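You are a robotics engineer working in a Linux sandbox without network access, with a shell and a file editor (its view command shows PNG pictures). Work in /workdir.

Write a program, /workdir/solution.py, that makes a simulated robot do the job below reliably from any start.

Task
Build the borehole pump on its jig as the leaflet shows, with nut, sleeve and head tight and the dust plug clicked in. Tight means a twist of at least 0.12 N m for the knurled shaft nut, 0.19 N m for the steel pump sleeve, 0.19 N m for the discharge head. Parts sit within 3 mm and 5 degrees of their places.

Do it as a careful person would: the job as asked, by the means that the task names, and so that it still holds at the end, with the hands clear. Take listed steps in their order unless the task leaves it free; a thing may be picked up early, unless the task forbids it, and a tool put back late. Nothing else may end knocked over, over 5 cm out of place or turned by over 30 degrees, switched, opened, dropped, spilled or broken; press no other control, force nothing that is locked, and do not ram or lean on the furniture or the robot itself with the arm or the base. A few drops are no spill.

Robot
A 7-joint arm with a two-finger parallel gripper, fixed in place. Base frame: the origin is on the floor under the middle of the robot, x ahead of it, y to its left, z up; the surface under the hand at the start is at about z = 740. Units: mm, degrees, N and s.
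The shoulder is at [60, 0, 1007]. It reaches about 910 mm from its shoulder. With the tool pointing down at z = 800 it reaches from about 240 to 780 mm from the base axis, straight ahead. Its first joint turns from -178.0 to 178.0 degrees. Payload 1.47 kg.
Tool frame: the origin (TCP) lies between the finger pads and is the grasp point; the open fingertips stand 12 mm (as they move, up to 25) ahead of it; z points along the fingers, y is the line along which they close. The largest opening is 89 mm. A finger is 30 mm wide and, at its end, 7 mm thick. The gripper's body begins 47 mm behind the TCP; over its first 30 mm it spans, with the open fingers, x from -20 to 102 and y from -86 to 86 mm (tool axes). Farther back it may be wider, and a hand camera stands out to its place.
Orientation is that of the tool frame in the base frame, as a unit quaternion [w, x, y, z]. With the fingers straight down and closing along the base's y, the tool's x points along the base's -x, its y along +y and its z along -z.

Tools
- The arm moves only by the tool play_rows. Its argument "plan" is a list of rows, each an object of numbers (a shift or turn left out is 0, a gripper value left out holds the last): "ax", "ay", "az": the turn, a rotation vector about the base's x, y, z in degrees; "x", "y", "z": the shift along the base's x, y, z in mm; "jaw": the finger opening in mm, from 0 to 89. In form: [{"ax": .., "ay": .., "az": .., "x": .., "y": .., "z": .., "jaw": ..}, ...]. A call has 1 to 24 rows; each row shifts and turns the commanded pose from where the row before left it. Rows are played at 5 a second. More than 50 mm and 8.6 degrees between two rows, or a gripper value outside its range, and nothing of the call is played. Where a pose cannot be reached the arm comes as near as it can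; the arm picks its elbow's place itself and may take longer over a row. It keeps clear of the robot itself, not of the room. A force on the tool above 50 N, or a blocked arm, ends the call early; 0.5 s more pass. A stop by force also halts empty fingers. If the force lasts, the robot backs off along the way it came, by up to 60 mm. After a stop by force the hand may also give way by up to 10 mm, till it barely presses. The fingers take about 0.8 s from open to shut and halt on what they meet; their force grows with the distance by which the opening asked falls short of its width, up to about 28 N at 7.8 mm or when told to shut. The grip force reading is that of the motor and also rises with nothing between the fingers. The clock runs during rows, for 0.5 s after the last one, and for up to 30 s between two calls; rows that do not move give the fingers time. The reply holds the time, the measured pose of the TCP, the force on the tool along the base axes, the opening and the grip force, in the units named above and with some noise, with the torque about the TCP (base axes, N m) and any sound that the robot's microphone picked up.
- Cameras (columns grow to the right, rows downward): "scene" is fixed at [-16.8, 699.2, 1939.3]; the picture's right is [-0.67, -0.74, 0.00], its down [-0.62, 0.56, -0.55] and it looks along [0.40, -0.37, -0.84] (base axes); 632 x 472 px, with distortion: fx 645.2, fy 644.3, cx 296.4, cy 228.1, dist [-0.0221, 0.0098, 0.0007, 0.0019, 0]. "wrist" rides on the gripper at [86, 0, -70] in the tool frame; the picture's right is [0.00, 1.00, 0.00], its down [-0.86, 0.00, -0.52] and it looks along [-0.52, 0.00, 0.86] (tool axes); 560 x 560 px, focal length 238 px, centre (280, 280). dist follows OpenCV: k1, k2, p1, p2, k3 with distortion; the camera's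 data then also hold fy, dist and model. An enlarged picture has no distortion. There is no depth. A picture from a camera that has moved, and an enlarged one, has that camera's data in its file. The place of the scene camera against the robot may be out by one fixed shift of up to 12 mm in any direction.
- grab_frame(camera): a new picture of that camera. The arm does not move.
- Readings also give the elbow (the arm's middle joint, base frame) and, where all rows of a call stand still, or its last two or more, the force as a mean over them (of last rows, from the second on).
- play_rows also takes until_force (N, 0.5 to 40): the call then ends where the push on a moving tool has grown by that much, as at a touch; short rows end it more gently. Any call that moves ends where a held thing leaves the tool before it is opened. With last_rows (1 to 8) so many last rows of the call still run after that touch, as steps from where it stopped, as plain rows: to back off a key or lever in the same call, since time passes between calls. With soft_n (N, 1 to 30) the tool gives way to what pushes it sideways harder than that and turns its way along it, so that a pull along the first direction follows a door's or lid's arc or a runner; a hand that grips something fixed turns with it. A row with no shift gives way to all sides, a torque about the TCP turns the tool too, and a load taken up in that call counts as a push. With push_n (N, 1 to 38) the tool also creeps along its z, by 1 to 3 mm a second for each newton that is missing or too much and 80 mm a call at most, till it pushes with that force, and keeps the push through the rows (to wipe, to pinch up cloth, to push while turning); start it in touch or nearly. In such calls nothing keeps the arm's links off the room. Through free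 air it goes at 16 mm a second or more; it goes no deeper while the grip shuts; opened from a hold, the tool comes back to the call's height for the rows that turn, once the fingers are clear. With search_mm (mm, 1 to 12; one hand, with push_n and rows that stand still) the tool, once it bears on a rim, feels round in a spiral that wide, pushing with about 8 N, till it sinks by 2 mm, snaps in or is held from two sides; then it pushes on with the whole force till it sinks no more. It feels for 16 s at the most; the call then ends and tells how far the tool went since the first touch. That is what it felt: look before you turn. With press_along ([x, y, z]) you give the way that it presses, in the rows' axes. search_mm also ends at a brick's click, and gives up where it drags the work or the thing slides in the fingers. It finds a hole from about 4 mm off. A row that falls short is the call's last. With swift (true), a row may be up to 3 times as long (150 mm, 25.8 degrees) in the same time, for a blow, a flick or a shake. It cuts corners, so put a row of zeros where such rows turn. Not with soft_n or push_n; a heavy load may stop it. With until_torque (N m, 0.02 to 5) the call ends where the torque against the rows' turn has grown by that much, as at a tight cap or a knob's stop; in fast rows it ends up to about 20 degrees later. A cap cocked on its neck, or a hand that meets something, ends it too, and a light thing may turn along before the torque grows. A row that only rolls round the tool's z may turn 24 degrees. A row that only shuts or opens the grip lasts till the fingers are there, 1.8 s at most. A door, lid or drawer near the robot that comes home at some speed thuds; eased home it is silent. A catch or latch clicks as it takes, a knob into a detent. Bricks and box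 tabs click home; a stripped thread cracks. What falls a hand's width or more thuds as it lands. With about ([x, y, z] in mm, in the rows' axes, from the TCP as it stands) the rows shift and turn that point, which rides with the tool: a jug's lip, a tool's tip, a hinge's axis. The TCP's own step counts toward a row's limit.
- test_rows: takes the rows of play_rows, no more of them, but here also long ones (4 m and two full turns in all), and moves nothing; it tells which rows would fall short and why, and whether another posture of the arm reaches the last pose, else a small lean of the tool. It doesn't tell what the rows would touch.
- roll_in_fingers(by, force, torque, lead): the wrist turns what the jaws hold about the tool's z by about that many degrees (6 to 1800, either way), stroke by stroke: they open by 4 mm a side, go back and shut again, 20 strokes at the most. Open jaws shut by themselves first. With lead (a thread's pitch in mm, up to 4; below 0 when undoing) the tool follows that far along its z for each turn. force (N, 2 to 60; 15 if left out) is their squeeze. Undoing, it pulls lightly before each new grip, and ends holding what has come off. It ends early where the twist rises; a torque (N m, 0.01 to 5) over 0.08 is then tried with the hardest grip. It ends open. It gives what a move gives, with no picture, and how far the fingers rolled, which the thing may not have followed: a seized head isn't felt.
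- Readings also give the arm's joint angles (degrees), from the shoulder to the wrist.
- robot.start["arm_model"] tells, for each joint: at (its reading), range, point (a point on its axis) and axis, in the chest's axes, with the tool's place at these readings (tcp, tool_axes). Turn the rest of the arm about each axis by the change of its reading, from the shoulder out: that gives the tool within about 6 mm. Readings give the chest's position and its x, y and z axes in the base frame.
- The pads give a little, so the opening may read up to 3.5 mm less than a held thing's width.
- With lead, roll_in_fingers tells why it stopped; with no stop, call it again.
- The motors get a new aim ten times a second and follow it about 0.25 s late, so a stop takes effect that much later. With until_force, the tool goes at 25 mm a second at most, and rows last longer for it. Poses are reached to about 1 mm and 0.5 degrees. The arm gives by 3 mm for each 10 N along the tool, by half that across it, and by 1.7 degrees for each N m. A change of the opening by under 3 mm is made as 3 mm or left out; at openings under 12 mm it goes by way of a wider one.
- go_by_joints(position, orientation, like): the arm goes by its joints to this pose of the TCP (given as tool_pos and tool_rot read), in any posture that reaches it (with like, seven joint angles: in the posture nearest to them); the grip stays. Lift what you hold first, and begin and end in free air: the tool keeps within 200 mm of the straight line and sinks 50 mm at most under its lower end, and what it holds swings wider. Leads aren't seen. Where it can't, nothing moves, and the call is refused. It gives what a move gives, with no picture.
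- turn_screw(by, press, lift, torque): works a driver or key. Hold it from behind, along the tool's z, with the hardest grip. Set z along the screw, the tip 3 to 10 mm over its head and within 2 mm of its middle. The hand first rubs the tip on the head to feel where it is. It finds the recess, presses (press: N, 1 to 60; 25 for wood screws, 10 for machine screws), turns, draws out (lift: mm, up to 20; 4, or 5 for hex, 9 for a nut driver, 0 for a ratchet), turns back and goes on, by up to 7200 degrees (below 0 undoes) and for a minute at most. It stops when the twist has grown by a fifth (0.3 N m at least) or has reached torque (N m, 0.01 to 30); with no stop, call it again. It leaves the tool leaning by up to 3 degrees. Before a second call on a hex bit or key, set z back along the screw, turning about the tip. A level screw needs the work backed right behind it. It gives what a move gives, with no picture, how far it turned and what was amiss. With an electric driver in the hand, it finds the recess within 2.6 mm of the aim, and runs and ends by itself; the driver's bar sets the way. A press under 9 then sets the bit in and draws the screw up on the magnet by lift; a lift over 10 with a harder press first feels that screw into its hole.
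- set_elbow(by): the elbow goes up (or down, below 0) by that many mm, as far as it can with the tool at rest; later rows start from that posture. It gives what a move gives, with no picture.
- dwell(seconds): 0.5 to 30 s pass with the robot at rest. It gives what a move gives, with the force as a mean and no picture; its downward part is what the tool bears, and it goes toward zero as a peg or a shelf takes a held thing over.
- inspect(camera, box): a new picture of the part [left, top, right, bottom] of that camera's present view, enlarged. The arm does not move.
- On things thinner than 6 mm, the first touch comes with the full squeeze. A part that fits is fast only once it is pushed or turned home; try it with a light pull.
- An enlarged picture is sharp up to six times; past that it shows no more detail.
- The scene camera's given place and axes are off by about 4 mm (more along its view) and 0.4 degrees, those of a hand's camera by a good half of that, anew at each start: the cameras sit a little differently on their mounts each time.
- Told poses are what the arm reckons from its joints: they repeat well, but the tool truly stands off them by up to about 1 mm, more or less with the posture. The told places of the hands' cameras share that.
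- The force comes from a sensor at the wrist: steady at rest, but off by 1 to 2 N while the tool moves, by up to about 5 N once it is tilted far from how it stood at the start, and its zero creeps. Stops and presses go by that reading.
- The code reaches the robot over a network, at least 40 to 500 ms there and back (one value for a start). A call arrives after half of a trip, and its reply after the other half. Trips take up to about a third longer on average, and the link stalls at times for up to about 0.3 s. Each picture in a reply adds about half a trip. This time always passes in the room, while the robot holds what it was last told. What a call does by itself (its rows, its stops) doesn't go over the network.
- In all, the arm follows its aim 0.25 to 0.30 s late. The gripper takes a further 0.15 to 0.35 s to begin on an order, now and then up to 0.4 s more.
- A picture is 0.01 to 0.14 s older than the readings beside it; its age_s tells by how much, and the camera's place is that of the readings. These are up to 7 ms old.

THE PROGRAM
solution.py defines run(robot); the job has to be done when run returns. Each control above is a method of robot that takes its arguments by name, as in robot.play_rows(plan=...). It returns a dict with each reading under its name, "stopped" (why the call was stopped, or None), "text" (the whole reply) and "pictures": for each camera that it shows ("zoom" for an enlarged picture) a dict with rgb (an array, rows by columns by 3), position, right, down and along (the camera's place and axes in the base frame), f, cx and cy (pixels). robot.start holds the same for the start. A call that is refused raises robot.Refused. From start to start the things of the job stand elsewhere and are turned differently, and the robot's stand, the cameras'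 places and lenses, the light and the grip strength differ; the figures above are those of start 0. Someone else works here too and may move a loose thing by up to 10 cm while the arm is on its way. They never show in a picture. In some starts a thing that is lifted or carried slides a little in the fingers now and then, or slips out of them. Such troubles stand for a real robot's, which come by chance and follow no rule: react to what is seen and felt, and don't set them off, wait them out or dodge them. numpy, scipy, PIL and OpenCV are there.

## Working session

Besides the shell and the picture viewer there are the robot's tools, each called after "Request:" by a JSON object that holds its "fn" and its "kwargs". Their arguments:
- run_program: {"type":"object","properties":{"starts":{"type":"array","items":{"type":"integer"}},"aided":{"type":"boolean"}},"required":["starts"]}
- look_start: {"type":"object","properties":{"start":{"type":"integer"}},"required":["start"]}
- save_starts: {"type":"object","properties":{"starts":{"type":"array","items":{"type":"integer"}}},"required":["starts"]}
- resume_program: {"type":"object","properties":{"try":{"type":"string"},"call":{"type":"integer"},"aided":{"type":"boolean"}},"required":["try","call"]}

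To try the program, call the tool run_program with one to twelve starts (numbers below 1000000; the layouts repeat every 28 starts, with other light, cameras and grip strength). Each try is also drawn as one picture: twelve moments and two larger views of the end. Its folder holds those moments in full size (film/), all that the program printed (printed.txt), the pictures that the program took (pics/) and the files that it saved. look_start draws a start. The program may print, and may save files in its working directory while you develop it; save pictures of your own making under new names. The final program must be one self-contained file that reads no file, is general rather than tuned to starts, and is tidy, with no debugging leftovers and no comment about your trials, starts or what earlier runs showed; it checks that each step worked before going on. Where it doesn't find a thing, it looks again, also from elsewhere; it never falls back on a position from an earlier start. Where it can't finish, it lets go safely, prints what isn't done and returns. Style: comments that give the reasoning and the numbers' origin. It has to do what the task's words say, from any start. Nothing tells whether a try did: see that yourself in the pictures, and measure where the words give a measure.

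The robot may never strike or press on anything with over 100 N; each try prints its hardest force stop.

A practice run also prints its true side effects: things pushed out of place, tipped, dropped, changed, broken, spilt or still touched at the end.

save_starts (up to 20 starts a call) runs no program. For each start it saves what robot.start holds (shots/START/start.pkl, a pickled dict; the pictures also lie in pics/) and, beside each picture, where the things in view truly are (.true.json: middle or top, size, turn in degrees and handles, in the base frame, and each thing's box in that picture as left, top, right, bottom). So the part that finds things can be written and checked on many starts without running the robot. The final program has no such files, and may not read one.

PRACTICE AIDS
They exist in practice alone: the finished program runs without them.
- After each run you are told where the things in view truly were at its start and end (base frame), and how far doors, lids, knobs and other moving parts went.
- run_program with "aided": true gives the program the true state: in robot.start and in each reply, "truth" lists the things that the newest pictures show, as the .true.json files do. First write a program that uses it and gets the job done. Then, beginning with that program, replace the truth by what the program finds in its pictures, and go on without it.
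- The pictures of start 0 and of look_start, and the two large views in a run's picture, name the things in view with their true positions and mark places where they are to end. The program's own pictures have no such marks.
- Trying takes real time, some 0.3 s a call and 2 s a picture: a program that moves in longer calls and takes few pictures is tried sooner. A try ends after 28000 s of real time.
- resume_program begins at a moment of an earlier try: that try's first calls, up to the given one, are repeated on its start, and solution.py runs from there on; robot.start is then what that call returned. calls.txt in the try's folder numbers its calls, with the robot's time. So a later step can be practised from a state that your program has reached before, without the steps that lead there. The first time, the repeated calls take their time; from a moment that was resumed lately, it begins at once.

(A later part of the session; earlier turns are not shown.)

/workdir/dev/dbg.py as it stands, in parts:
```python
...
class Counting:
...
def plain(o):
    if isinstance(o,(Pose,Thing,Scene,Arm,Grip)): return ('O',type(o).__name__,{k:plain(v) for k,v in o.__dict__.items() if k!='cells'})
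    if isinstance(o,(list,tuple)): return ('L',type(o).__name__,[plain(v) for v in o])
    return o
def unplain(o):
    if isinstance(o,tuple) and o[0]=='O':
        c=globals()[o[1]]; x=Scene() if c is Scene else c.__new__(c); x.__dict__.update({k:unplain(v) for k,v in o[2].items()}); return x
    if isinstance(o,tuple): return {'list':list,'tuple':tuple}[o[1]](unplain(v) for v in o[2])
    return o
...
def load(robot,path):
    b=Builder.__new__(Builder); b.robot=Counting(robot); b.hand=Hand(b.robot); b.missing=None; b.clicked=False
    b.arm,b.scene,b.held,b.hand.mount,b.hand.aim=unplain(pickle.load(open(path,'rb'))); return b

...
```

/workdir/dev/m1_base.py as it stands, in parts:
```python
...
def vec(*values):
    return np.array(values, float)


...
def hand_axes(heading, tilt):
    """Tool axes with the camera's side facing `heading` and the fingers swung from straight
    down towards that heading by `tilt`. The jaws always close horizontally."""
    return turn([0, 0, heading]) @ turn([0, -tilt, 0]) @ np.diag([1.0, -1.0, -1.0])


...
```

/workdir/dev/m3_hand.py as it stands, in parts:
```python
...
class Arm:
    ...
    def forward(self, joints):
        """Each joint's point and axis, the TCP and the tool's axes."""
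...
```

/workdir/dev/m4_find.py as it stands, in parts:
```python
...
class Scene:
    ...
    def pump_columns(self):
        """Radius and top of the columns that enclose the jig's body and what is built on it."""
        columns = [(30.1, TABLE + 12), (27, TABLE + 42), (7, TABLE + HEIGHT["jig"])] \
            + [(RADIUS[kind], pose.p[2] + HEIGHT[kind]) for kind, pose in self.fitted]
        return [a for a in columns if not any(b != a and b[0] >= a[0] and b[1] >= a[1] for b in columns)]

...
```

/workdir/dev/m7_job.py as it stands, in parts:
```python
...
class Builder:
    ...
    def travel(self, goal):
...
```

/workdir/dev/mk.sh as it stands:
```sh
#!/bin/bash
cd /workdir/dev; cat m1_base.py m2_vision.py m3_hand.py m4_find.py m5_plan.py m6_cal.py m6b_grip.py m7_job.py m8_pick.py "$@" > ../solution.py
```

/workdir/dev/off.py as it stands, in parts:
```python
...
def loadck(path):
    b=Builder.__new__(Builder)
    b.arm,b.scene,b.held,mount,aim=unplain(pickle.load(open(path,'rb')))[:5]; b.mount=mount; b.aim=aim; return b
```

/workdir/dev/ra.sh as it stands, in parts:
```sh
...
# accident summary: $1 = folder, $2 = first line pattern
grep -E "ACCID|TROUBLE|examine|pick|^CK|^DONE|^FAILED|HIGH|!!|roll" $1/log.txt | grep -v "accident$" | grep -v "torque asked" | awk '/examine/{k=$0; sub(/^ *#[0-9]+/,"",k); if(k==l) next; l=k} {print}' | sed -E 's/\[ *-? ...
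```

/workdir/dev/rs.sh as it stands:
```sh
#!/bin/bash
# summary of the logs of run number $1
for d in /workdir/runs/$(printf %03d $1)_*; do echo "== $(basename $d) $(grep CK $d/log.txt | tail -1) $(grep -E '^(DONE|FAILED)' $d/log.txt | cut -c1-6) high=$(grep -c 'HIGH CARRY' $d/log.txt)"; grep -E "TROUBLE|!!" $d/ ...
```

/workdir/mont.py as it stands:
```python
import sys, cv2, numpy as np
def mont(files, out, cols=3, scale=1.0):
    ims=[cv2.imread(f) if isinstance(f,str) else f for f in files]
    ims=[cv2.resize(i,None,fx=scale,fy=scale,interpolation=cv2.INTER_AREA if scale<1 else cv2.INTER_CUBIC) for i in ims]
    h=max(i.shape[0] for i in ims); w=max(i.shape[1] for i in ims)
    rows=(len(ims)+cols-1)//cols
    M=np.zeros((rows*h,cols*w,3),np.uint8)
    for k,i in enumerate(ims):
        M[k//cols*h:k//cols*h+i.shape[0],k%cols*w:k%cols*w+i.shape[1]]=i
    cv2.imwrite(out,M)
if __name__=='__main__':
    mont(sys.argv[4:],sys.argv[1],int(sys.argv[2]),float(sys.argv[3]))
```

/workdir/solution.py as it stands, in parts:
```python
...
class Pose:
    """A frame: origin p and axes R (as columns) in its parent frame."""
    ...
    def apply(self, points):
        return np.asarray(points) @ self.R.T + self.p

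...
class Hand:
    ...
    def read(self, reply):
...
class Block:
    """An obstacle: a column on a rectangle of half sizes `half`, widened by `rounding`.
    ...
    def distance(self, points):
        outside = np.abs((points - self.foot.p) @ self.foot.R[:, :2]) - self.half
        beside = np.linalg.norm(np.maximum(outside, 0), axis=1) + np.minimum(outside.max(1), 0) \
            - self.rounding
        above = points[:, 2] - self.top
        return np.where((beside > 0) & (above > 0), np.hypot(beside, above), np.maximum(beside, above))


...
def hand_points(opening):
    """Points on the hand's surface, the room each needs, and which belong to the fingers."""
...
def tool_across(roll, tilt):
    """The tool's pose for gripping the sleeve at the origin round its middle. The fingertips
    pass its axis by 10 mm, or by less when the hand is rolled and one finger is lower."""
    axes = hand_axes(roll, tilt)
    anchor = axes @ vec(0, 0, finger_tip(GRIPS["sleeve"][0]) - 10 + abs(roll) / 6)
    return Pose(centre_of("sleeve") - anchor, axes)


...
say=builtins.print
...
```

Request:
{"fn": "run_program", "kwargs": {"starts": [56,57,58,59,60,61,62]}}

```text
start 56: the program ran to its end; ended at 1438 s after 699 calls; force stops 0; side effects: none; picture: runs/038_start56/film.png
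truly, at the start (base frame, mm): suction screen middle [641.0, -86.0, 749.0], turned 12.0 degrees; stage bowl middle [539.0, 143.0, 749.0], turned 110.0 degrees; stage impeller middle [651.0, 136.0, 752.0], turned 145.0 degrees; stage diffuser middle [536.0, 293.0, 747.0], turned -172.0 degrees; stage bowl middle [679.0, 2.0, 749.0], turned 63.0 degrees; stage impeller middle [397.0, 104.0, 752.0], turned 120.0 degrees; stage diffuser middle [508.0, -16.0, 747.0], turned 105.0 degrees; stage bowl middle [741.0, 195.0, 749.0], turned 15.0 degrees; stage impeller middle [615.0, 410.0, 752.0], turned 96.0 degrees; stage diffuser middle [628.0, 321.0, 747.0], turned -120.0 degrees; stage bowl middle [338.0, 415.0, 749.0], turned -48.0 degrees; stage impeller middle [473.0, 456.0, 752.0], turned 129.0 degrees; stage diffuser middle [724.0, 461.0, 747.0], turned 170.0 degrees; valve seat middle [456.0, -270.0, 755.0], turned -155.0 degrees; valve poppet middle [751.0, 51.0, 752.0], turned 150.0 degrees; knurled shaft nut middle [674.0, -247.0, 746.0], turned -115.0 degrees
truly, at the end (base frame, mm): suction screen middle [595.0, 51.0, 763.0], turned 31.0 degrees; steel pump sleeve middle [595.0, 50.0, 839.0], turned -155.0 degrees; discharge head middle [595.0, 50.0, 922.0], turned -21.0 degrees; red dust plug middle [595.0, 50.0, 943.0], turned -21.0 degrees
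DONE

start 57: the program ran to its end; ended at 1121 s after 519 calls; force stops 0; side effects: none; picture: runs/038_start57/film.png
truly, at the start (base frame, mm): suction screen middle [870.0, -152.0, 749.0], turned -10.0 degrees; stage bowl middle [494.0, 46.0, 749.0], turned 113.0 degrees; stage impeller middle [607.0, 304.0, 752.0], turned -60.0 degrees; stage diffuser middle [712.0, 42.0, 747.0], turned -23.0 degrees; stage bowl middle [746.0, 125.0, 749.0], turned -178.0 degrees; stage impeller middle [499.0, 325.0, 752.0], turned 25.0 degrees; stage diffuser middle [416.0, 296.0, 747.0], turned 69.0 degrees; stage bowl middle [763.0, 491.0, 749.0], turned -118.0 degrees; stage impeller middle [298.0, 403.0, 752.0], turned -46.0 degrees; stage diffuser middle [683.0, 351.0, 747.0], turned 94.0 degrees; stage bowl middle [395.0, 155.0, 749.0], turned 62.0 degrees; stage impeller middle [623.0, 223.0, 752.0], turned 23.0 degrees; stage diffuser middle [667.0, 524.0, 747.0], turned -123.0 degrees; valve seat middle [498.0, -171.0, 755.0], turned -136.0 degrees; valve poppet middle [758.0, -44.0, 752.0], turned -73.0 degrees; knurled shaft nut middle [539.0, 171.0, 746.0], turned 82.0 degrees
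truly, at the end (base frame, mm): suction screen middle [595.0, 50.0, 763.0], turned 60.0 degrees; steel pump sleeve middle [595.0, 50.0, 839.0], turned -90.0 degrees; discharge head middle [595.0, 50.0, 922.0], turned 71.0 degrees; red dust plug middle [595.0, 50.0, 943.0], turned 43.0 degrees
DONE

start 58: the program ran to its end; ended at 1145 s after 527 calls; force stops 0; side effects: none; picture: runs/038_start58/film.png
truly, at the start (base frame, mm): suction screen middle [436.0, -210.0, 749.0], turned -39.0 degrees; stage bowl middle [517.0, -71.0, 749.0], turned 144.0 degrees; stage impeller middle [753.0, 9.0, 752.0], turned 134.0 degrees; stage diffuser middle [603.0, 213.0, 747.0], turned 169.0 degrees; stage bowl middle [477.0, 23.0, 749.0], turned -27.0 degrees; stage impeller middle [572.0, 308.0, 752.0], turned -68.0 degrees; stage diffuser middle [618.0, 53.0, 747.0], turned 101.0 degrees; stage bowl middle [450.0, 443.0, 749.0], turned -63.0 degrees; stage impeller middle [365.0, 214.0, 752.0], turned 125.0 degrees; stage diffuser middle [757.0, 117.0, 747.0], turned -96.0 degrees; stage bowl middle [442.0, 119.0, 749.0], turned 103.0 degrees; stage impeller middle [457.0, 348.0, 752.0], turned 135.0 degrees; stage diffuser middle [685.0, 357.0, 747.0], turned 169.0 degrees; valve seat middle [599.0, -410.0, 755.0], turned 133.0 degrees; valve poppet middle [712.0, -398.0, 752.0], turned -169.0 degrees; knurled shaft nut middle [592.0, -188.0, 746.0], turned -10.0 degrees
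truly, at the end (base frame, mm): suction screen middle [595.0, -50.0, 763.0], turned 20.0 degrees; steel pump sleeve middle [595.0, -50.0, 839.0], turned 51.0 degrees; discharge head middle [595.0, -50.0, 922.0], turned -124.0 degrees; red dust plug middle [595.0, -50.0, 943.0], turned -151.0 degrees
DONE

start 59: the program ran to its end; ended at 1001 s after 662 calls; force stops 0; side effects: none; picture: runs/038_start59/film.png
truly, at the start (base frame, mm): suction screen middle [501.0, 0.0, 749.0], turned -2.0 degrees; stage bowl middle [676.0, 267.0, 749.0], turned 93.0 degrees; stage impeller middle [763.0, 48.0, 752.0], turned 113.0 degrees; stage diffuser middle [673.0, 381.0, 747.0], turned -91.0 degrees; stage bowl middle [314.0, 504.0, 749.0], turned -124.0 degrees; stage impeller middle [454.0, 297.0, 752.0], turned 132.0 degrees; stage diffuser middle [488.0, 142.0, 747.0], turned 166.0 degrees; stage bowl middle [420.0, 382.0, 749.0], turned 29.0 degrees; stage impeller middle [615.0, 493.0, 752.0], turned -135.0 degrees; stage diffuser middle [585.0, 268.0, 747.0], turned -37.0 degrees; stage bowl middle [697.0, 548.0, 749.0], turned 89.0 degrees; stage impeller middle [505.0, 642.0, 752.0], turned 120.0 degrees; stage diffuser middle [593.0, 398.0, 747.0], turned 120.0 degrees; valve seat middle [610.0, -52.0, 755.0], turned -3.0 degrees; valve poppet middle [458.0, 224.0, 752.0], turned -74.0 degrees; knurled shaft nut middle [704.0, 172.0, 746.0], turned -112.0 degrees
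truly, at the end (base frame, mm): suction screen middle [595.0, 151.0, 763.0], turned -45.0 degrees; stage bowl middle [676.0, 267.0, 749.0], turned 93.0 degrees; stage impeller middle [763.0, 48.0, 752.0], turned 113.0 degrees; stage diffuser middle [673.0, 381.0, 747.0], turned -91.0 degrees; stage bowl middle [314.0, 504.0, 749.0], turned -124.0 degrees; stage impeller middle [454.0, 297.0, 752.0], turned 132.0 degrees; stage diffuser middle [488.0, 142.0, 747.0], turned 166.0 degrees; stage bowl middle [420.0, 382.0, 749.0], turned 29.0 degrees; stage impeller middle [615.0, 493.0, 752.0], turned -135.0 degrees; stage diffuser middle [585.0, 268.0, 747.0], turned -37.0 degrees; stage bowl middle [697.0, 548.0, 749.0], turned 89.0 degrees; stage impeller middle [505.0, 642.0, 752.0], turned 120.0 degrees; stage diffuser middle [593.0, 398.0, 747.0], turned 120.0 degrees; valve seat middle [610.0, -52.0, 755.0], turned -3.0 degrees; valve poppet middle [458.0, 224.0, 752.0], turned -74.0 degrees; knurled shaft nut middle [704.0, 172.0, 746.0], turned -112.0 degrees
FAILED Trouble('the screen is not seen to be home')

start 60: the program ran to its end; ended at 1423 s after 735 calls; force stops 0; side effects: none; picture: runs/038_start60/film.png
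truly, at the start (base frame, mm): suction screen middle [479.0, -10.0, 749.0], turned 125.0 degrees; stage bowl middle [597.0, 370.0, 749.0], turned 0.0 degrees; stage impeller middle [544.0, -153.0, 752.0], turned 56.0 degrees; stage diffuser middle [687.0, -31.0, 747.0], turned -144.0 degrees; stage bowl middle [464.0, 161.0, 749.0], turned 152.0 degrees; stage impeller middle [493.0, 408.0, 752.0], turned -101.0 degrees; stage diffuser middle [610.0, 70.0, 747.0], turned -5.0 degrees; stage bowl middle [319.0, 225.0, 749.0], turned -76.0 degrees; stage impeller middle [741.0, 87.0, 752.0], turned 16.0 degrees; stage diffuser middle [604.0, 257.0, 747.0], turned 0.0 degrees; stage bowl middle [419.0, 292.0, 749.0], turned 6.0 degrees; stage impeller middle [668.0, 181.0, 752.0], turned -118.0 degrees; stage diffuser middle [684.0, 344.0, 747.0], turned 51.0 degrees; valve seat middle [778.0, -247.0, 755.0], turned 79.0 degrees; valve poppet middle [689.0, -172.0, 752.0], turned -144.0 degrees; knurled shaft nut middle [666.0, -464.0, 746.0], turned 129.0 degrees
truly, at the end (base frame, mm): suction screen middle [595.0, -50.0, 763.0], turned 127.0 degrees; steel pump sleeve middle [595.0, -50.0, 839.0], turned 93.0 degrees; discharge head middle [595.0, -50.0, 922.0], turned 53.0 degrees; red dust plug middle [595.0, -50.0, 943.0], turned -65.0 degrees; leaflet middle [898.0, 105.0, 873.0], turned -91.0 degrees
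DONE

start 61: the program ran to its end; ended at 1132 s after 528 calls; force stops 0; side effects: none; picture: runs/038_start61/film.png
truly, at the start (base frame, mm): suction screen middle [488.0, -201.0, 749.0], turned 157.0 degrees; stage bowl middle [769.0, 284.0, 749.0], turned -17.0 degrees; stage impeller middle [682.0, -16.0, 752.0], turned -4.0 degrees; stage diffuser middle [767.0, -154.0, 747.0], turned -111.0 degrees; stage bowl middle [565.0, 201.0, 749.0], turned -11.0 degrees; stage impeller middle [422.0, 59.0, 752.0], turned -10.0 degrees; stage diffuser middle [643.0, 95.0, 747.0], turned -21.0 degrees; stage bowl middle [352.0, 229.0, 749.0], turned 129.0 degrees; stage impeller middle [444.0, 149.0, 752.0], turned -122.0 degrees; stage diffuser middle [683.0, 302.0, 747.0], turned -115.0 degrees; stage bowl middle [529.0, 321.0, 749.0], turned -152.0 degrees; stage impeller middle [509.0, 413.0, 752.0], turned 147.0 degrees; stage diffuser middle [691.0, 511.0, 747.0], turned -34.0 degrees; valve seat middle [735.0, -347.0, 755.0], turned -149.0 degrees; valve poppet middle [668.0, -232.0, 752.0], turned -66.0 degrees; knurled shaft nut middle [601.0, -115.0, 746.0], turned 153.0 degrees
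truly, at the end (base frame, mm): suction screen middle [596.0, 0.0, 763.0], turned -147.0 degrees; steel pump sleeve middle [595.0, 0.0, 839.0], turned -93.0 degrees; discharge head middle [595.0, 0.0, 922.0], turned 52.0 degrees; red dust plug middle [595.0, 0.0, 943.0], turned 30.0 degrees
DONE

start 62: the program ran to its end; ended at 1243 s after 540 calls; force stops 0; side effects: none; picture: runs/038_start62/film.png
truly, at the start (base frame, mm): suction screen middle [695.0, -489.0, 749.0], turned 139.0 degrees; stage bowl middle [618.0, 192.0, 749.0], turned 86.0 degrees; stage impeller middle [358.0, -72.0, 752.0], turned -170.0 degrees; stage diffuser middle [390.0, 68.0, 747.0], turned 49.0 degrees; stage bowl middle [516.0, 269.0, 749.0], turned 153.0 degrees; stage impeller middle [360.0, 270.0, 752.0], turned 161.0 degrees; stage diffuser middle [492.0, 80.0, 747.0], turned -124.0 degrees; stage bowl middle [528.0, 366.0, 749.0], turned -25.0 degrees; stage impeller middle [679.0, -46.0, 752.0], turned 148.0 degrees; stage diffuser middle [737.0, 229.0, 747.0], turned -33.0 degrees; stage bowl middle [519.0, 454.0, 749.0], turned -76.0 degrees; stage impeller middle [600.0, 278.0, 752.0], turned -76.0 degrees; stage diffuser middle [689.0, 324.0, 747.0], turned 157.0 degrees; valve seat middle [446.0, -330.0, 755.0], turned 114.0 degrees; valve poppet middle [421.0, -107.0, 752.0], turned -19.0 degrees; knurled shaft nut middle [686.0, -179.0, 746.0], turned -90.0 degrees
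truly, at the end (base frame, mm): suction screen middle [595.0, -50.0, 763.0], turned 137.0 degrees; steel pump sleeve middle [595.0, -50.0, 839.0], turned 75.0 degrees; discharge head middle [595.0, -50.0, 922.0], turned 101.0 degrees; red dust plug middle [595.0, -50.0, 943.0], turned -24.0 degrees; leaflet middle [931.0, 64.0, 873.0], turned -100.0 degrees
DONE
```

```bash
cd /workdir; dev/rs.sh 38 110 7; grep -E "placed|examine|lower" runs/038_start59/log.txt | cut -c1-150 | sed -E 's/ +/ /g; s/np.float64//g' | uniq -f 1 | head -8; head -2 runs/038_start59/log.txt | cut -c1-200
```

```text
== 038_start56 CK 18 call 663 t 1386.2 DONE high=0
TROUBLE 469 the sleeve was upside down
TROUBLE 540 the sleeve keeps moving
TROUBLE 620 the sleeve did not run down its thread
TROUBLE 632 the sleeve did not run down its thread
== 038_start57 CK 18 call 485 t 1069.2 DONE high=0
== 038_start58 CK 18 call 492 t 1097.4 DONE high=0
== 038_start59 CK 0 call 65 t 73.3 FAILED high=0
TROUBLE 133 the screen does not go on
TROUBLE 202 the screen does not go on
TROUBLE 270 the screen does not go on
TROUBLE 339 the screen does not go on
TROUBLE 407 the screen does not go on
TROUBLE 475 the screen does not go on
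TROUBLE 543 the screen does not go on
<run_path>.Trouble: the screen is not seen to be home

Giving up, because the screen is not seen to be home. Not fitted: screen, bowl, impeller, diffuser, bowl, impeller, diffuser, bowl, impeller, diffuser
== 038_start60 CK 18 call 700 t 1371.5 DONE high=0
TROUBLE 307 the bowl is not where it was
  !! 554.8 None stopped in row 8: the held thing left the tool; the commanded pose is now the measured one [49
TROUBLE 362 the impeller slipped out of the fingers
TROUBLE 551 the sleeve was upside down
TROUBLE 580 the move ended early: stopped in row 12: the force on the tool changed by as much as was asked; th
TROUBLE 590 the move ended early: stopped in row 12: the force on the tool changed by as much as was asked; th
TROUBLE 600 the move ended early: stopped in row 12: the force on the tool changed by as much as was asked; th
== 038_start61 CK 18 call 494 t 1085.3 DONE high=0
== 038_start62 CK 18 call 506 t 1189.1 DONE high=1
TROUBLE 391 the seat is not where it was
 lower [-0.48 0.33 3.15] [-0.2 2.6 0. ]
 lower [-0.14 0.26 3.28] [ 0.9 2.6 -1. ]
 lower [-1.18 -0.21 2.91] [-1.3 2.9 -0.1]
 lower [ 0.26 -1.15 2.7 ] [-1. 0.2 -0.5]
 lower [0.34 0.29 2.89] [-1. 0.6 -0.6]
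 lower [0.49 0.33 2.78] [ 2.5 0.7 -0.4]
 lower [-0.14 1.25 2.76] [ 1.8 3. -1. ]
 lower [-0.62 0.98 2.76] [-0.6 3.6 -0.6]
cal [ 1.28 -0.65 -0.02] [-0.06 -0.15  0.07] [594.78 150.21 740.86] 0.15111738431384458 [0.29 0.21 0.19 0.2  0.19 0.19 0.15 0.18 0.24 0.21 0.23 0.19 0.28 0.14 0.22 0.22 0.19]
Counter({'diffuser': 4, 'bowl': 4, 'impeller': 4, 'screen': 1, 'head': 1, 'poppet': 1, 'sleeve': 1, 'plug': 1, 'nut': 1, 'seat': 1})
```

```bash
cd /workdir; sed -n 3,22p runs/038_start59/log.txt | cut -c1-150 | sed -E 's/ +/ /g; s/np.float64//g'; tail -32 runs/038_start59/log.txt | grep -E "lower|placed|held" | tail -3| cut -c1-150 | sed -E 's/ +/ /g'; for d in runs/038_*; do echo $(grep -m1 ^cal $d/log.txt | awk -F'[][]' '{print $6}') $(grep -E "lower" $d/log.txt | awk -F'[][]' '{split($2,a," "); printf "%.1f ",a[3]}' | cut -c1-130); done
```

```text
CK 0 call 65 t 73.3
 pick screen [500.85 0.54 740. ] 0 (62,) [-61. 0. -62.]
 #1 screen sight 0.39 [-1.17 -0.39 0. ]
 #2 screen sight 0.42 [ 0.04 -0.24 0. ]
 carry 15 [-12. 1. 15. -1. -5. 5. 2.]
 #3 screen held 0.65 0.66 [-0.17 0.8 2.75] [ 1.83 0.89 -0.01]
 lower [-0.48 0.33 3.15] [-0.2 2.6 0. ]
 #4 screen held 0.64 0.63 [ 0.23 -0.09 -0.08] [0.04 0.03 0. ]
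 lower [-0.14 0.26 3.28] [ 0.9 2.6 -1. ]
 #5 screen held 0.64 0.65 [-0.24 0.17 -0.02] [0.04 0.01 0. ]
 lower [-1.18 -0.21 2.91] [-1.3 2.9 -0.1]
 #6 screen held 0.65 0.63 [ 0.07 -0.42 -0.08] [-0.76 -0.48 0. ]
 lower [ 0.26 -1.15 2.7 ] [-1. 0.2 -0.5]
 #7 screen held 0.66 0.6 [-0.23 0.29 -0.08] [-0.25 -0.16 0. ]
 lower [0.34 0.29 2.89] [-1. 0.6 -0.6]
 #8 screen held 0.67 0.64 [ 0.35 -0.26 0.17] [-0.15 -0.13 -0. ]
 lower [0.49 0.33 2.78] [ 2.5 0.7 -0.4]
 #9 screen held 0.68 0.63 [-0.27 0.12 -0.36] [-0.21 -0. 0. ]
 lower [-0.14 1.25 2.76] [ 1.8 3. -1. ]
 #10 screen held 0.68 0.68 [ 0.12 -0.03 0.09] [-0.24 -0.06 -0. ]
 #95 screen held 0.66 0.66 [-0.03 -0.13 -0.31] [ 0.11 -0.04 0. ]
 lower [ 1.32 -0.85 2.25] [ 2.2 -6. -1.8]
 #96 screen placed 0.67 [1.12 0.2 2.36] 0.99
595. 49.42 739.47 1.9 1.2 1.6 0.6 0.7 1.5 0.7 0.5 1.0 -0.2 0.1 0.5 0.3 0.5 -0.1 -0.4 0.4 -4.0 0.3 -0.7 0.0 0.7 0.4 0.3 -0.1 1.3
595.39 49.2 739.47 1.5 0.2 1.4 0.3 0.3 1.3 0.7 1.4 0.9 -0.1 0.2 0.6 -0.1 -0.2 0.3 -0.2 -0.0 0.8 0.2 0.3
595.27 -50.85 739.48 1.6 0.3 1.6 0.6 0.2 1.0 0.4 -0.6 0.9 -0.3 -0.1 0.6 0.1 0.2 0.2 -0.2 0.4 42.3 0.4 0.5 0.6
594.78 150.21 740.86 3.1 3.3 2.9 2.7 2.9 2.8 2.8 2.8 3.1 3.4 2.7 3.3 3.0 3.5 3.2 2.7 2.8 1.9 3.0 2.9 2.8 2.6 2.6 3.1 2.8 3.1 2.4 3.0 3.1 3.0 2.6 2.9 2.
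594.77 -48.84 739.62 2.1 1.1 1.7 0.9 0.3 2.3 1.3 0.6 0.0 1.5 -0.0 0.1 0.8 -0.1 -0.0 0.2 0.2 0.2 0.8 -4.0 0.2 -0.6 7.1 0.9 -0.1 0.7
594.01 0.97 739.03 0.8 0.3 1.1 -0.4 0.5 1.1 -1.0 0.2 0.4 -0.4 -0.5 -0.1 0.2 0.4 -0.1 -0.7 0.6 4.5 4.0 -0.2 -0.3 0.7
595.68 -48.93 739.58 2.0 1.4 1.4 0.4 0.2 1.3 0.9 1.1 1.2 0.1 -0.3 0.6 0.1 -0.1 -0.5 -0.8 0.7 0.6 -0.2 0.2
```

```bash
cd /workdir; python3 mont.py /tmp/m.png 3 0.75 runs/038_start59/d00{2,3,4}.jpg
```

```text
(no output)
```

View /tmp/m.png

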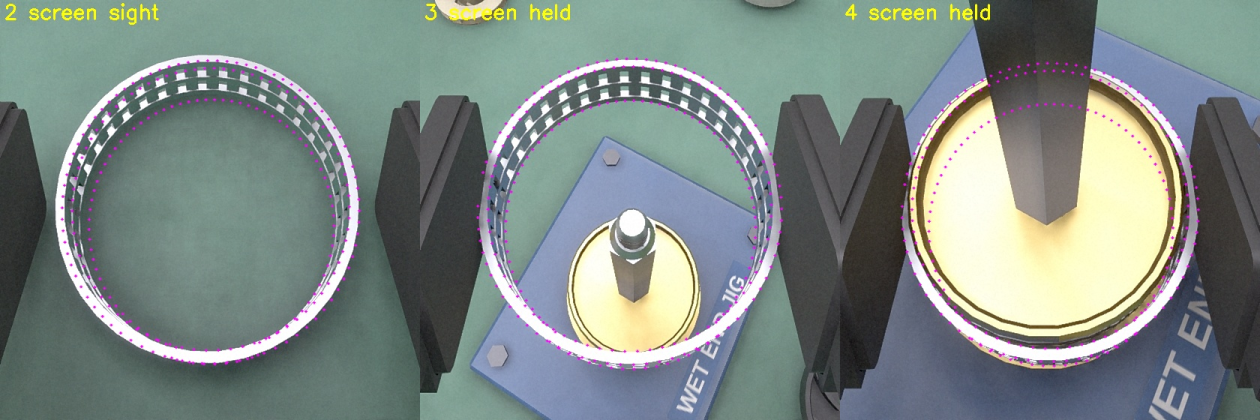

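```bash
cd /workdir; for d in runs/038_*; do echo $(basename $d) $(grep -m1 ^cal $d/log.txt | awk -F'[][]' '{split($6,a," ");split($2,b," "); print a[3], "mountz", b[3]}') held: $(grep -A4 " pick " $d/log.txt | grep held | awk -F'[][]' '{split($2,a," "); printf "%.1f ",a[3]}' | cut -c1-100); done; awk '/CK 16/,/CK 17/' runs/038_start56/log.txt | grep -vE "patches|carry" | cut -c1-135 | sed -E 's/ +/ /g; s/np.float64//g' | uniq -f 1| head -60
```

```text
038_start56 739.47 mountz -1.71 held: 2.1 1.1 1.2 0.6 0.8 1.2 0.8 0.5 0.8 0.2 0.5 0.7 1.0 -0.0 -0.1 0.2 -1.0 0.1 -0.5 -1.0 0.5 -0.6 0.7
038_start57 739.47 mountz 1.45 held: 1.7 0.5 1.1 0.3 0.7 0.9 1.0 1.5 0.7 0.2 0.6 0.3 0.3 -0.7 0.7 0.6 -0.9 0.7 -0.3 0.3
038_start58 739.48 mountz -0.05 held: 1.6 0.1 1.7 0.9 0.1 0.7 0.7 -0.2 0.9 0.1 0.3 0.3 0.9 -0.1 0.8 0.2 -1.2 -0.7 -0.1 0.3
038_start59 740.86 mountz -0.02 held: 2.8 3.0 2.7 2.0 3.3 2.2 3.2 2.9 3.0
038_start60 739.62 mountz 1.34 held: 2.1 1.4 1.2 1.2 0.6 1.8 0.8 0.1 1.2 0.5 0.4 823.1 0.9 1.0 -0.2 -0.1 0.6 0.6 -2.1 0.6 -2.2 -1.4 0.6 -
038_start61 739.03 mountz 1.35 held: 0.7 0.6 1.2 -0.2 0.6 0.8 -1.0 0.3 0.4 0.4 -0.1 -0.3 0.8 -0.2 -0.2 -0.6 0.2 -0.1 -0.8 0.7
038_start62 739.58 mountz -0.09 held: 2.0 1.3 1.4 1.0 0.6 0.9 0.6 1.2 0.9 0.6 0.2 0.4 0.7 -0.4 -0.4 -0.4 -0.0 0.7 -0.5 0.1
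CK 16 call 421 t 790.8
 pick sleeve [ 928.9 -174.51 770. ] 90 (-20, 60) [137. -20. 30.]
 #64 sleeve sight 0.6 [-1.45 1.25 0. ]
 #65 sleeve sight 0.55 [-0.24 0.25 0. ]
 #66 sleeve held 0.64 0.64 [ 1.67 2.83 -0.97] [ 1.45 -0.83 -0.03]
 lower [ 0.59 -0.47 0.41] [-0.4 0.1 -3.2]
 pick sleeve [ 646.22 -201.85 740. ] 0 (0,) [-1. 0. 0.]
 #67 sleeve sight 0.53 [-0.87 -2.74 0. ]
 #68 sleeve sight 0.54 [-0.07 -0.03 0. ]
 #69 sleeve held 0.57 0.58 [ 0.05 -0.1 0.08] [ 0.17 0.16 -0. ]
 lower [ 1.06 -0.03 -4.01] [ 2.3 0.7 -2.8]
 #70 sleeve held 0.53 0.53 [-0.01 -0.28 -0.07] [ 0.18 -0.34 0. ]
 lower [-0.74 -0.27 0.32] [-0.1 0. -2.7]
TROUBLE 469 the sleeve was upside down
 #71 sleeve examine [454.06 255.87 755. ] [(0.48, 0), (0.48, 0), (0.48, 0), (0.13, 26), (0.13, 27), (0.1, 93)] [453.36 255.91 740.14]
 #74 sleeve examine [453.86 256.06 755. ] [(0.48, 0), (0.48, 0), (0.48, 0), (0.27, 17), (0.13, 27), (0.13, 88)] [453.43 255.69 740.13
 #77 sleeve examine [454.33 256.03 755. ] [(0.47, 0), (0.47, 0), (0.47, 0), (0.47, 1), (0.13, 26), (0.11, 91)] [453.09 255.79 740.27]
 #80 sleeve examine [454.67 255.85 755. ] [(0.48, 1), (0.48, 1), (0.48, 1), (0.48, 1), (0.34, 2), (0.1, 87)] [453.47 256.01 739.86]
TROUBLE 540 the sleeve keeps moving
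 #83 sleeve examine [453.93 256.32 755. ] [(0.48, 1), (0.45, 0), (0.45, 0), (0.45, 0), (0.12, 28), (0.1, 91)] [453.82 256.21 740.52]
 pick sleeve [453.36 255.59 874. ] 180 (0, 60) [-94. 0. -60.]
 #86 sleeve sight 0.6 [-0.44 0.06 0. ]
 #87 sleeve sight 0.36 [-0.14 0.12 0. ]
 #88 sleeve held 0.5 0.5 [-0.19 -0.57 -0.5 ] [0.04 0.07 0.32]
 lower [-0.18 -0.04 -0.68] [-0.1 0.7 -3.5]
 pick sleeve [512.2 222.48 770. ] 90 (20, 60) [116. 20. 30.]
 #89 sleeve sight 0.56 [-1.23 0.51 0. ]
 #90 sleeve sight 0.37 [ 0.43 -0.25 -0.63]
 #91 sleeve held 0.57 0.57 [-2.54 -0.17 -1.02] [0.76 1.31 0.01]
 lower [0.13 0.72 0.02] [-0.4 0.6 -3.9]
 pick sleeve [454.18 255.98 740. ] 0 (0,) [-3. 0. 0.]
 #92 sleeve sight 0.49 [2.44 0.21 0. ]
 #93 sleeve sight 0.54 [ 0.11 -0.04 0. ]
 #94 sleeve held 0.58 0.59 [ 0.05 -1. 0.5 ] [0.02 0.09 0. ]
 lower [ 0.93 -0.74 0.7 ] [ 2.8 -0.1 -2.9]
 !! 1084.8 None the twist at the wrist rose to the torque asked for [595. 50. 904.5] 75.3
 roll 1.0 [595. 50. 904.5] 75.3 the twist at the wrist rose to the torque asked for
 roll -450.0 [594.7 50.1 905.5] 75.6 None
TROUBLE 620 the sleeve did not run down its thread
 #95 sleeve held 0.6 0.6 [-1. 1.13 -2.11] [0.38 0.03 0. ]
 lower [0.55 0.33 0.38] [ 1.6 2.6 -3.2]
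 !! 1162.2 None the twist at the wrist rose to the torque asked for [595. 50.1 906. ] 74.5
 roll 30.0 [595. 50.1 906. ] 74.5 the twist at the wrist rose to the torque asked for
 roll -450.0 [594.2 50.2 907.3] 74.5 None
TROUBLE 632 the sleeve did not run down its thread
 #96 sleeve held 0.62 0.62 [-0.58 -1.06 -1.46] [-0.15 0.35 -0. ]
 lower [0. 1.5 0.32] [ 2. 2.9 -2.9]
 !! 1299.3 None the twist at the wrist rose to the torque asked for [595.8 50.2 904.3] 74.8
 roll 1066.0 [595.8 50.2 904.3] 74.8 the twist at the wrist rose to the torque asked for
CK 17 call 643 t 1300.3
```

```bash
cd /workdir; awk '/TROUBLE 551/,/CK 17/' runs/038_start60/log.txt | grep -vE "patches|carry" | cut -c1-125 | sed -E 's/ +/ /g; s/np.float64//g' | uniq -f 1| head -40; n=$(grep -A3 "TROUBLE 580" runs/038_start60/log.txt | grep -m1 -o "#[0-9]*" | tr -d '#'); python3 mont.py /tmp/m.png 3 0.7 runs/038_start60/d$(printf %03d $((n-1))).jpg runs/038_start60/d$(printf %03d $n).jpg runs/038_start60/d$(printf %03d $((n+4))).jpg; grep -n "def hand_boxes" -B12 -A22 dev/m*.py | cut -d- -f3- | cut -c1-130
```

```text
TROUBLE 551 the sleeve was upside down
 pick sleeve [582.81 200.69 874. ] 180 (0, 60) [-82. 0. -60.]
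 #85 sleeve sight 0.54 [-1.81 0.21 0. ]
 #86 sleeve sight 0.34 [-0. 0.43 0. ]
 #87 sleeve held 0.62 0.62 [ 0.59 -0.6 -2.22] [-0.07 -0.12 0.11]
 lower [ 0.16 0.26 -0.58] [-0.3 0.6 -3. ]
 pick sleeve [616.31 142.66 770. ] 90 (0, 50) [98. 0. 40.]
 #88 sleeve sight 0.52 [-0.4 2.68 0. ]
TROUBLE 580 the move ended early: stopped in row 12: the force on the tool changed by as much as was asked; the commanded pos
 pick sleeve [615.9 145.35 770. ] 90 (0, 50) [98. 0. 40.]
 #89 sleeve sight 0.54 [-0.46 -0.4 0. ]
TROUBLE 590 the move ended early: stopped in row 12: the force on the tool changed by as much as was asked; the commanded pos
 pick sleeve [615.45 144.95 770. ] 90 (0, 50) [98. 0. 40.]
 #90 sleeve sight 0.54 [-0.11 0.11 0. ]
TROUBLE 600 the move ended early: stopped in row 12: the force on the tool changed by as much as was asked; the commanded pos
 pick sleeve [615.34 145.06 770. ] 90 (0, 50) [98. 0. 40.]
 #91 sleeve sight 0.54 [-4.52 -2.19 0. ]
TROUBLE 610 the move ended early: stopped in row 12: the force on the tool changed by as much as was asked; the commanded pos
 pick sleeve [610.82 142.87 770. ] 90 (0, 50) [98. 0. 40.]
 #92 sleeve sight 0.54 [-3.18 -2.24 0. ]
TROUBLE 620 the move ended early: stopped in row 12: the force on the tool changed by as much as was asked; the commanded pos
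 pick sleeve [607.63 140.63 770. ] 90 (10, 60) [98. 10. 30.]
 #93 sleeve sight 0.54 [1.42 0.61 0. ]
 #94 sleeve sight 0.55 [0.04 0.53 0. ]
 #95 sleeve held 0.65 0.66 [ 0. 0.5 -1.44] [-0.16 0.04 -0. ]
 !! 1149.8 None stopped in row 14: the arm was blocked (forearm on something outside); the commanded pose is now the measure
 lower [14.52 -2.16 7.13] [-0.3 0.4 -4.1]
 #96 sleeve examine [602.55 199.9 755. ] [(0.53, 0), (0.51, 0), (0.51, 0), (0.27, 3), (0.19, 17), (0.12, 84)] [597.32 199.
 pick sleeve [597.11 199.52 740. ] 0 (0,) [-1. 0. 0.]
 #99 sleeve sight 0.47 [0.4 0.29 0. ]
 #100 sleeve sight 0.5 [-0.3 0.04 0. ]
 #101 sleeve held 0.58 0.59 [ 0.07 -0.05 0.59] [-0.06 0.08 0. ]
 lower [ 1.39 -0.5 0.89] [ 4.5 -0.4 -3.4]
 !! 1281.7 None the twist at the wrist rose to the torque asked for [595. -48.9 901.2] 74.5
 roll 1039.0 [595. -48.9 901.2] 74.5 the twist at the wrist rose to the torque asked for
CK 17 call 679 t 1282.7
        seen = np.all((pixels > margin) & (pixels < self.rgb.shape[0] - 1 - margin), axis=-1)
        to_tool = self.tool.inverse()
        eye = to_tool.apply(self.camera.p)
        rays = to_tool.apply(points) - eye
        rays = np.where(np.abs(rays) < 1e-9, 1e-9, rays)
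        for low, high in hand_boxes(self.opening)[:7]:
            a, b = (low - eye) / rays, (high - eye) / rays
            enter, leave = np.minimum(a, b).max(-1), np.maximum(a, b).min(-1)
            seen &= ~((enter < leave) & (enter < 1) & (leave > 0))
        return seen


dev/m2_vision.py:68:def hand_boxes(opening):
    """The hand as boxes (low corner, high corner) in the tool frame, from its side view.
    The first seven can come into the wrist camera's view."""
    tip, half = finger_tip(opening), opening / 2
    boxes = []
    for inner, outer, width, back, front in ((0, 7, 16, 42, 0),         # finger plate
                                             (7, 14, 8, 42, 7),         # its mount
                                             (0, 42, 16, 100, 42)):     # links
        boxes.append(((-width, half + inner, tip - back), (width, half + outer, tip - front)))
        boxes.append(((-width, -half - outer, tip - back), (width, -half - inner, tip - front)))
    boxes += [((-22, -45, -75), (31, 45, -47)),         # palm
              ((-37, -45, -150), (37, 45, -75)),        # body
              ((-56, -18, -118), (-33, 18, -82)),       # cable connector
              ((37, -6, -120), (80, 6, -88)),           # camera stalk
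              ((73, -16, -98), (106, 16, -66))]         # camera
    return [(vec(*low), vec(*high)) for low, high in boxes]


# --------------------------------------------------------------------------------------
# Fitting a part's edges to a picture
# --------------------------------------------------------------------------------------

def polygon_edges(corners, per_side):
```

View /tmp/m.png

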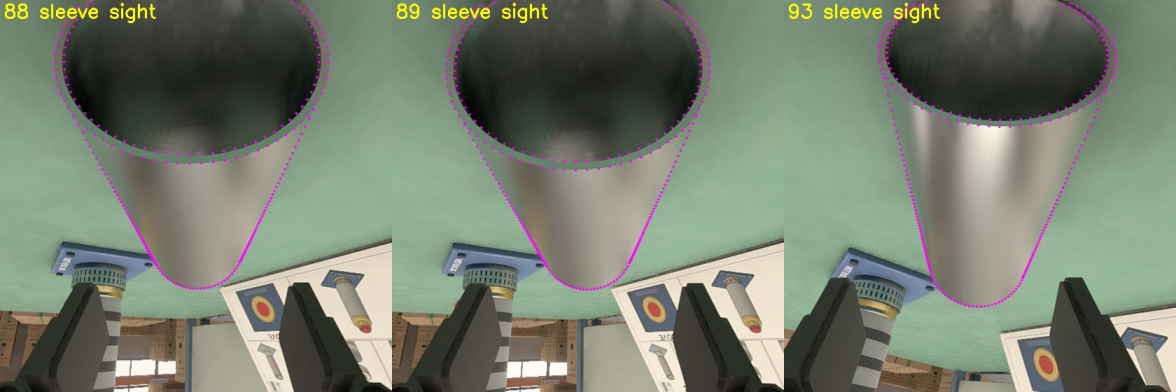

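```bash
cd /workdir; grep -B3 "forearm on" runs/038_start60/log.txt | cut -c1-260; grep -h " carry " runs/038_*/log.txt | awk -F'[][]' '{n=split($2,a," "); m=0; for(i=1;i<=n;i++){v=a[i]<0?-a[i]:a[i]; if(v>m)m=v}; print m}' | sort -n | tail -12 | tr '\n' ' '; cat dev/off.py; cat > /tmp/t.py <<'EOF'
exec(open('/workdir/solution.py').read())
for tilt in (50,55,60,70,80,90):
    pts,need,fin=hand_points(70)
    P=tool_across(0,tilt).apply(pts[~fin])
    d=Block(Pose(np.zeros(3)),134,rounding=30).distance(P); i=d.argmin()
    say(tilt,d.min().round(1),pts[~fin][i])
EOF
cd /tmp && python3 t.py; ls /workdir/runs/038_start60/film | tr '\n' ' '
```

```text
  #94 sleeve sight 0.55 [0.04 0.53 0.  ]
  carry 18 [-13.   3.  20.   1. -13.  -6.   7.]
  #95 sleeve held 0.65 0.66 [ 0.    0.5  -1.44] [-0.16  0.04 -0.  ]
  !! 1149.8 None stopped in row 14: the arm was blocked (forearm on something outside); the commanded pose is now the measured one [599.2 189.3 821.4] 59.7
25 25 25. 25. 25. 26 27 27. 36. 39. 60 84 import os,glob,json
src=''.join(open('/workdir/dev/'+f).read() for f in open('/workdir/dev/mk.sh').read().split('cat ')[1].split(' "$@"')[0].split())
exec(src+open('/workdir/dev/dbg.py').read().replace("def print(","def _print("))
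def loadck(path):
    b=Builder.__new__(Builder)
    b.arm,b.scene,b.held,mount,aim=unplain(pickle.load(open(path,'rb')))[:5]; b.mount=mount; b.aim=aim; return b
50 -4.8 [ 31.    -6.43 -47.  ]
55 0.3 [ 31.    -6.43 -47.  ]
60 5.2 [ 31.    -6.43 -47.  ]
70 14.1 [ 16.    35.   -23.53]
80 16.8 [ 16.    35.   -23.53]
90 19.1 [ -5.33  35.   -23.53]
00_0s.png 01_35s.png 02_86s.png 03_130s.png 04_211s.png 05_293s.png 06_454s.png 07_630s.png 08_826s.png 09_967s.png 10_1190s.png 11_1423s.png 
```

```bash
cd /workdir; grep -n " 114[0-9]\.\| 115[0-9]\." runs/038_start60/calls.txt | cut -c1-80; grep -n "def forward" -A0 dev/m3_hand.py; cat > /tmp/t.py <<'EOF'
exec(open('/workdir/dev/off.py').read())
b=loadck('/workdir/runs/038_start60/ck_16.pkl'); a=b.arm
P,A,t,R=a.forward(np.zeros((1,7)))
say(P[0],A[0].round(2),t,R[0],a.limits.T,sep='\n')
say(b.scene.pump_columns(), b.scene.jig.p)
EOF
cd /tmp && python3 t.py; ls /workdir/runs/038_start60/pics | tail -3
```

```text
634:634 1143.8 s play_rows
635:635 1143.9 s inspect
636:636 1145.1 s play_rows
637:637 1146.5 s play_rows
638:638 1149.8 s play_rows
639:639 1151.4 s dwell
640:640 1152.7 s play_rows
641:641 1154.2 s play_rows
642:642 1155.5 s play_rows
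643:643 1158.7 s go_by_joints
644:644 1158.8 s inspect
645:645 1159.8 s go_by_joints
646:646 1159.9 s inspect
27:    def forward(self, joints):
[[  60.1     0.1  1006.9 ]
 [  60.1     0.1  1006.9 ]
 [  60.08    0.1  1299.89]
 [ 112.59    0.05 1299.93]
 [  35.13    0.05 1642.41]
 [  35.13    0.05 1642.41]
 [ -40.94    0.04 1739.38]]
[[ 0.  0.  1.]
 [-0.  1.  0.]
 [ 0.  0.  1.]
 [-0.  1. -0.]
 [ 0. -0.  1.]
 [ 0.  1.  0.]
 [ 0.  0.  1.]]
[[ -40.95   -0.   1889.18]]
[[-1. -0.  0.]
 [ 0. -1.  0.]
 [ 0.  0.  1.]]
[[-175. -116. -175.   -3. -175.  -95. -175.]
 [ 175.  118.  175.  181.  175.  178.  175.]]
[(30.1, 752.0), (30, np.float64(772.0)), (27, np.float64(909.0)), (14, np.float64(925.0))] [594.77 -48.84 739.62]
792_zoom.png
796_zoom.json
796_zoom.png
```

```bash
cd /workdir/dev; cat > pr.py <<'EOF'
def run(robot):
    b=Builder(Counting(robot)); out=[]
    for p,h,t in [((600,100,1000),50,60),((600,100,1000),-50,60),((560,150,1000),130,50),((650,-100,950),0,75),((560,100,1050),-130,20),((600,-100,1000),-50,0)]:
        try: b.travel(Pose(vec(*p),hand_axes(h,t)))
        except Trouble as e: say(e); continue
        r=robot.grab_frame(camera='scene'); out.append((r['joint angles'],r['pictures']['scene']))
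    pickle.dump((plain(b.arm),out),open('arm.pkl','wb'))
EOF
./mk.sh dbg.py pr.py
```

```text
(no output)
```

Request:
{"fn": "resume_program", "kwargs": {"try": "038_start57", "call": 1}}

```text
start 57: the program crashed; ended at 5 s after 2 calls; force stops 0; side effects: none; picture: runs/039_start57/film.png
truly, at the start (base frame, mm): suction screen middle [870.0, -152.0, 749.0], turned -10.0 degrees; stage bowl middle [494.0, 46.0, 749.0], turned 113.0 degrees; stage impeller middle [607.0, 304.0, 752.0], turned -60.0 degrees; stage diffuser middle [712.0, 42.0, 747.0], turned -23.0 degrees; stage bowl middle [746.0, 125.0, 749.0], turned -178.0 degrees; stage impeller middle [499.0, 325.0, 752.0], turned 25.0 degrees; stage diffuser middle [416.0, 296.0, 747.0], turned 69.0 degrees; stage bowl middle [763.0, 491.0, 749.0], turned -118.0 degrees; stage impeller middle [298.0, 403.0, 752.0], turned -46.0 degrees; stage diffuser middle [683.0, 351.0, 747.0], turned 94.0 degrees; stage bowl middle [395.0, 155.0, 749.0], turned 62.0 degrees; stage impeller middle [623.0, 223.0, 752.0], turned 23.0 degrees; stage diffuser middle [667.0, 524.0, 747.0], turned -123.0 degrees; valve seat middle [498.0, -171.0, 755.0], turned -136.0 degrees; valve poppet middle [758.0, -44.0, 752.0], turned -73.0 degrees; knurled shaft nut middle [539.0, 171.0, 746.0], turned 82.0 degrees
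truly, at the end (base frame, mm): suction screen middle [870.0, -152.0, 749.0], turned -10.0 degrees; stage bowl middle [494.0, 46.0, 749.0], turned 113.0 degrees; stage impeller middle [607.0, 304.0, 752.0], turned -60.0 degrees; stage diffuser middle [712.0, 42.0, 747.0], turned -23.0 degrees; stage bowl middle [746.0, 125.0, 749.0], turned -178.0 degrees; stage impeller middle [499.0, 325.0, 752.0], turned 25.0 degrees; stage diffuser middle [416.0, 296.0, 747.0], turned 69.0 degrees; stage bowl middle [763.0, 491.0, 749.0], turned -118.0 degrees; stage impeller middle [298.0, 403.0, 752.0], turned -46.0 degrees; stage diffuser middle [683.0, 351.0, 747.0], turned 94.0 degrees; stage bowl middle [395.0, 155.0, 749.0], turned 62.0 degrees; stage impeller middle [623.0, 223.0, 752.0], turned 23.0 degrees; stage diffuser middle [667.0, 524.0, 747.0], turned -123.0 degrees; valve seat middle [498.0, -171.0, 755.0], turned -136.0 degrees; valve poppet middle [758.0, -44.0, 752.0], turned -73.0 degrees; knurled shaft nut middle [539.0, 171.0, 746.0], turned 82.0 degrees
Traceback (most recent call last):
  File "solution.py", line 2082, in run
    r=robot.grab_frame(camera='scene'); out.append((r['joint angles'],r['pictures']['scene']))
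                                                    ~^^^^^^^^^^^^^^^^
KeyError: 'joint angles'
```

```bash
cd /workdir/dev; sed -i "s/r\['joint angles'\]/b.hand.joints/" pr.py; ./mk.sh dbg.py pr.py
```

```text
(no output)
```

Request:
{"fn": "resume_program", "kwargs": {"try": "038_start57", "call": 1}}

```text
start 57: the program ran to its end; ended at 32 s after 16 calls; force stops 0; side effects: none; picture: runs/040_start57/film.png
truly, at the start (base frame, mm): suction screen middle [870.0, -152.0, 749.0], turned -10.0 degrees; stage bowl middle [494.0, 46.0, 749.0], turned 113.0 degrees; stage impeller middle [607.0, 304.0, 752.0], turned -60.0 degrees; stage diffuser middle [712.0, 42.0, 747.0], turned -23.0 degrees; stage bowl middle [746.0, 125.0, 749.0], turned -178.0 degrees; stage impeller middle [499.0, 325.0, 752.0], turned 25.0 degrees; stage diffuser middle [416.0, 296.0, 747.0], turned 69.0 degrees; stage bowl middle [763.0, 491.0, 749.0], turned -118.0 degrees; stage impeller middle [298.0, 403.0, 752.0], turned -46.0 degrees; stage diffuser middle [683.0, 351.0, 747.0], turned 94.0 degrees; stage bowl middle [395.0, 155.0, 749.0], turned 62.0 degrees; stage impeller middle [623.0, 223.0, 752.0], turned 23.0 degrees; stage diffuser middle [667.0, 524.0, 747.0], turned -123.0 degrees; valve seat middle [498.0, -171.0, 755.0], turned -136.0 degrees; valve poppet middle [758.0, -44.0, 752.0], turned -73.0 degrees; knurled shaft nut middle [539.0, 171.0, 746.0], turned 82.0 degrees
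truly, at the end (base frame, mm): suction screen middle [870.0, -152.0, 749.0], turned -10.0 degrees; stage bowl middle [494.0, 46.0, 749.0], turned 113.0 degrees; stage impeller middle [607.0, 304.0, 752.0], turned -60.0 degrees; stage diffuser middle [712.0, 42.0, 747.0], turned -23.0 degrees; stage bowl middle [746.0, 125.0, 749.0], turned -178.0 degrees; stage impeller middle [499.0, 325.0, 752.0], turned 25.0 degrees; stage diffuser middle [416.0, 296.0, 747.0], turned 69.0 degrees; stage bowl middle [763.0, 491.0, 749.0], turned -118.0 degrees; stage impeller middle [298.0, 403.0, 752.0], turned -46.0 degrees; stage diffuser middle [683.0, 351.0, 747.0], turned 94.0 degrees; stage bowl middle [395.0, 155.0, 749.0], turned 62.0 degrees; stage impeller middle [623.0, 223.0, 752.0], turned 23.0 degrees; stage diffuser middle [667.0, 524.0, 747.0], turned -123.0 degrees; valve seat middle [498.0, -171.0, 755.0], turned -136.0 degrees; valve poppet middle [758.0, -44.0, 752.0], turned -73.0 degrees; knurled shaft nut middle [539.0, 171.0, 746.0], turned 82.0 degrees
```

```bash
cat > /tmp/t.py <<'EOF'
exec(open('/workdir/dev/off.py').read())
arm,out=pickle.load(open(sorted(glob.glob('/workdir/runs/04*/arm.pkl'))[-1],'rb')); arm=unplain(arm)
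ims=[]
for j,pic in out:
    links,axes,tcp,tool=[x[0] for x in arm.forward(np.array([j]))]
    S=2; im=cv2.resize(pic['rgb'][:,:,::-1],None,fx=S,fy=S,interpolation=cv2.INTER_CUBIC)
    Rm=np.array([pic['right'],pic['down'],pic['along']])
    def pr(p):
        c=Rm@(p-pic['position']); return S*(pic['f']*c[:2]/c[2]+(pic['cx'],pic['cy'])+.5),S*pic['f']/c[2]
    balls=[(tcp-tool[:,2]*k,50,(0,0,255)) for k in (165,205,247)]+[(links[4]-axes[4]*k,50,(0,0,255)) for k in range(0,340,45)]
    balls+=eval(os.environ.get('B','[(links[4]+axes[5]*k,4,(255,0,0)) for k in (0,25,50,75,100)]'))
    for p,r,c in balls:
        u,s=pr(p); cv2.circle(im,tuple(u.round().astype(int).tolist()),int(r*s),c,1,cv2.LINE_AA)
    u,_=pr(links[4]); x,y=np.clip(u.astype(int),210,(im.shape[1]-210,im.shape[0]-210))
    ims.append(im[y-210:y+210,x-210:x+210])
ims+=[0*ims[0]]*(6-len(ims))
cv2.imwrite('/tmp/m.png',np.vstack([np.hstack(ims[:3]),np.hstack(ims[3:6])]))
EOF
cd /tmp; python3 t.py
```

```text
(no output)
```

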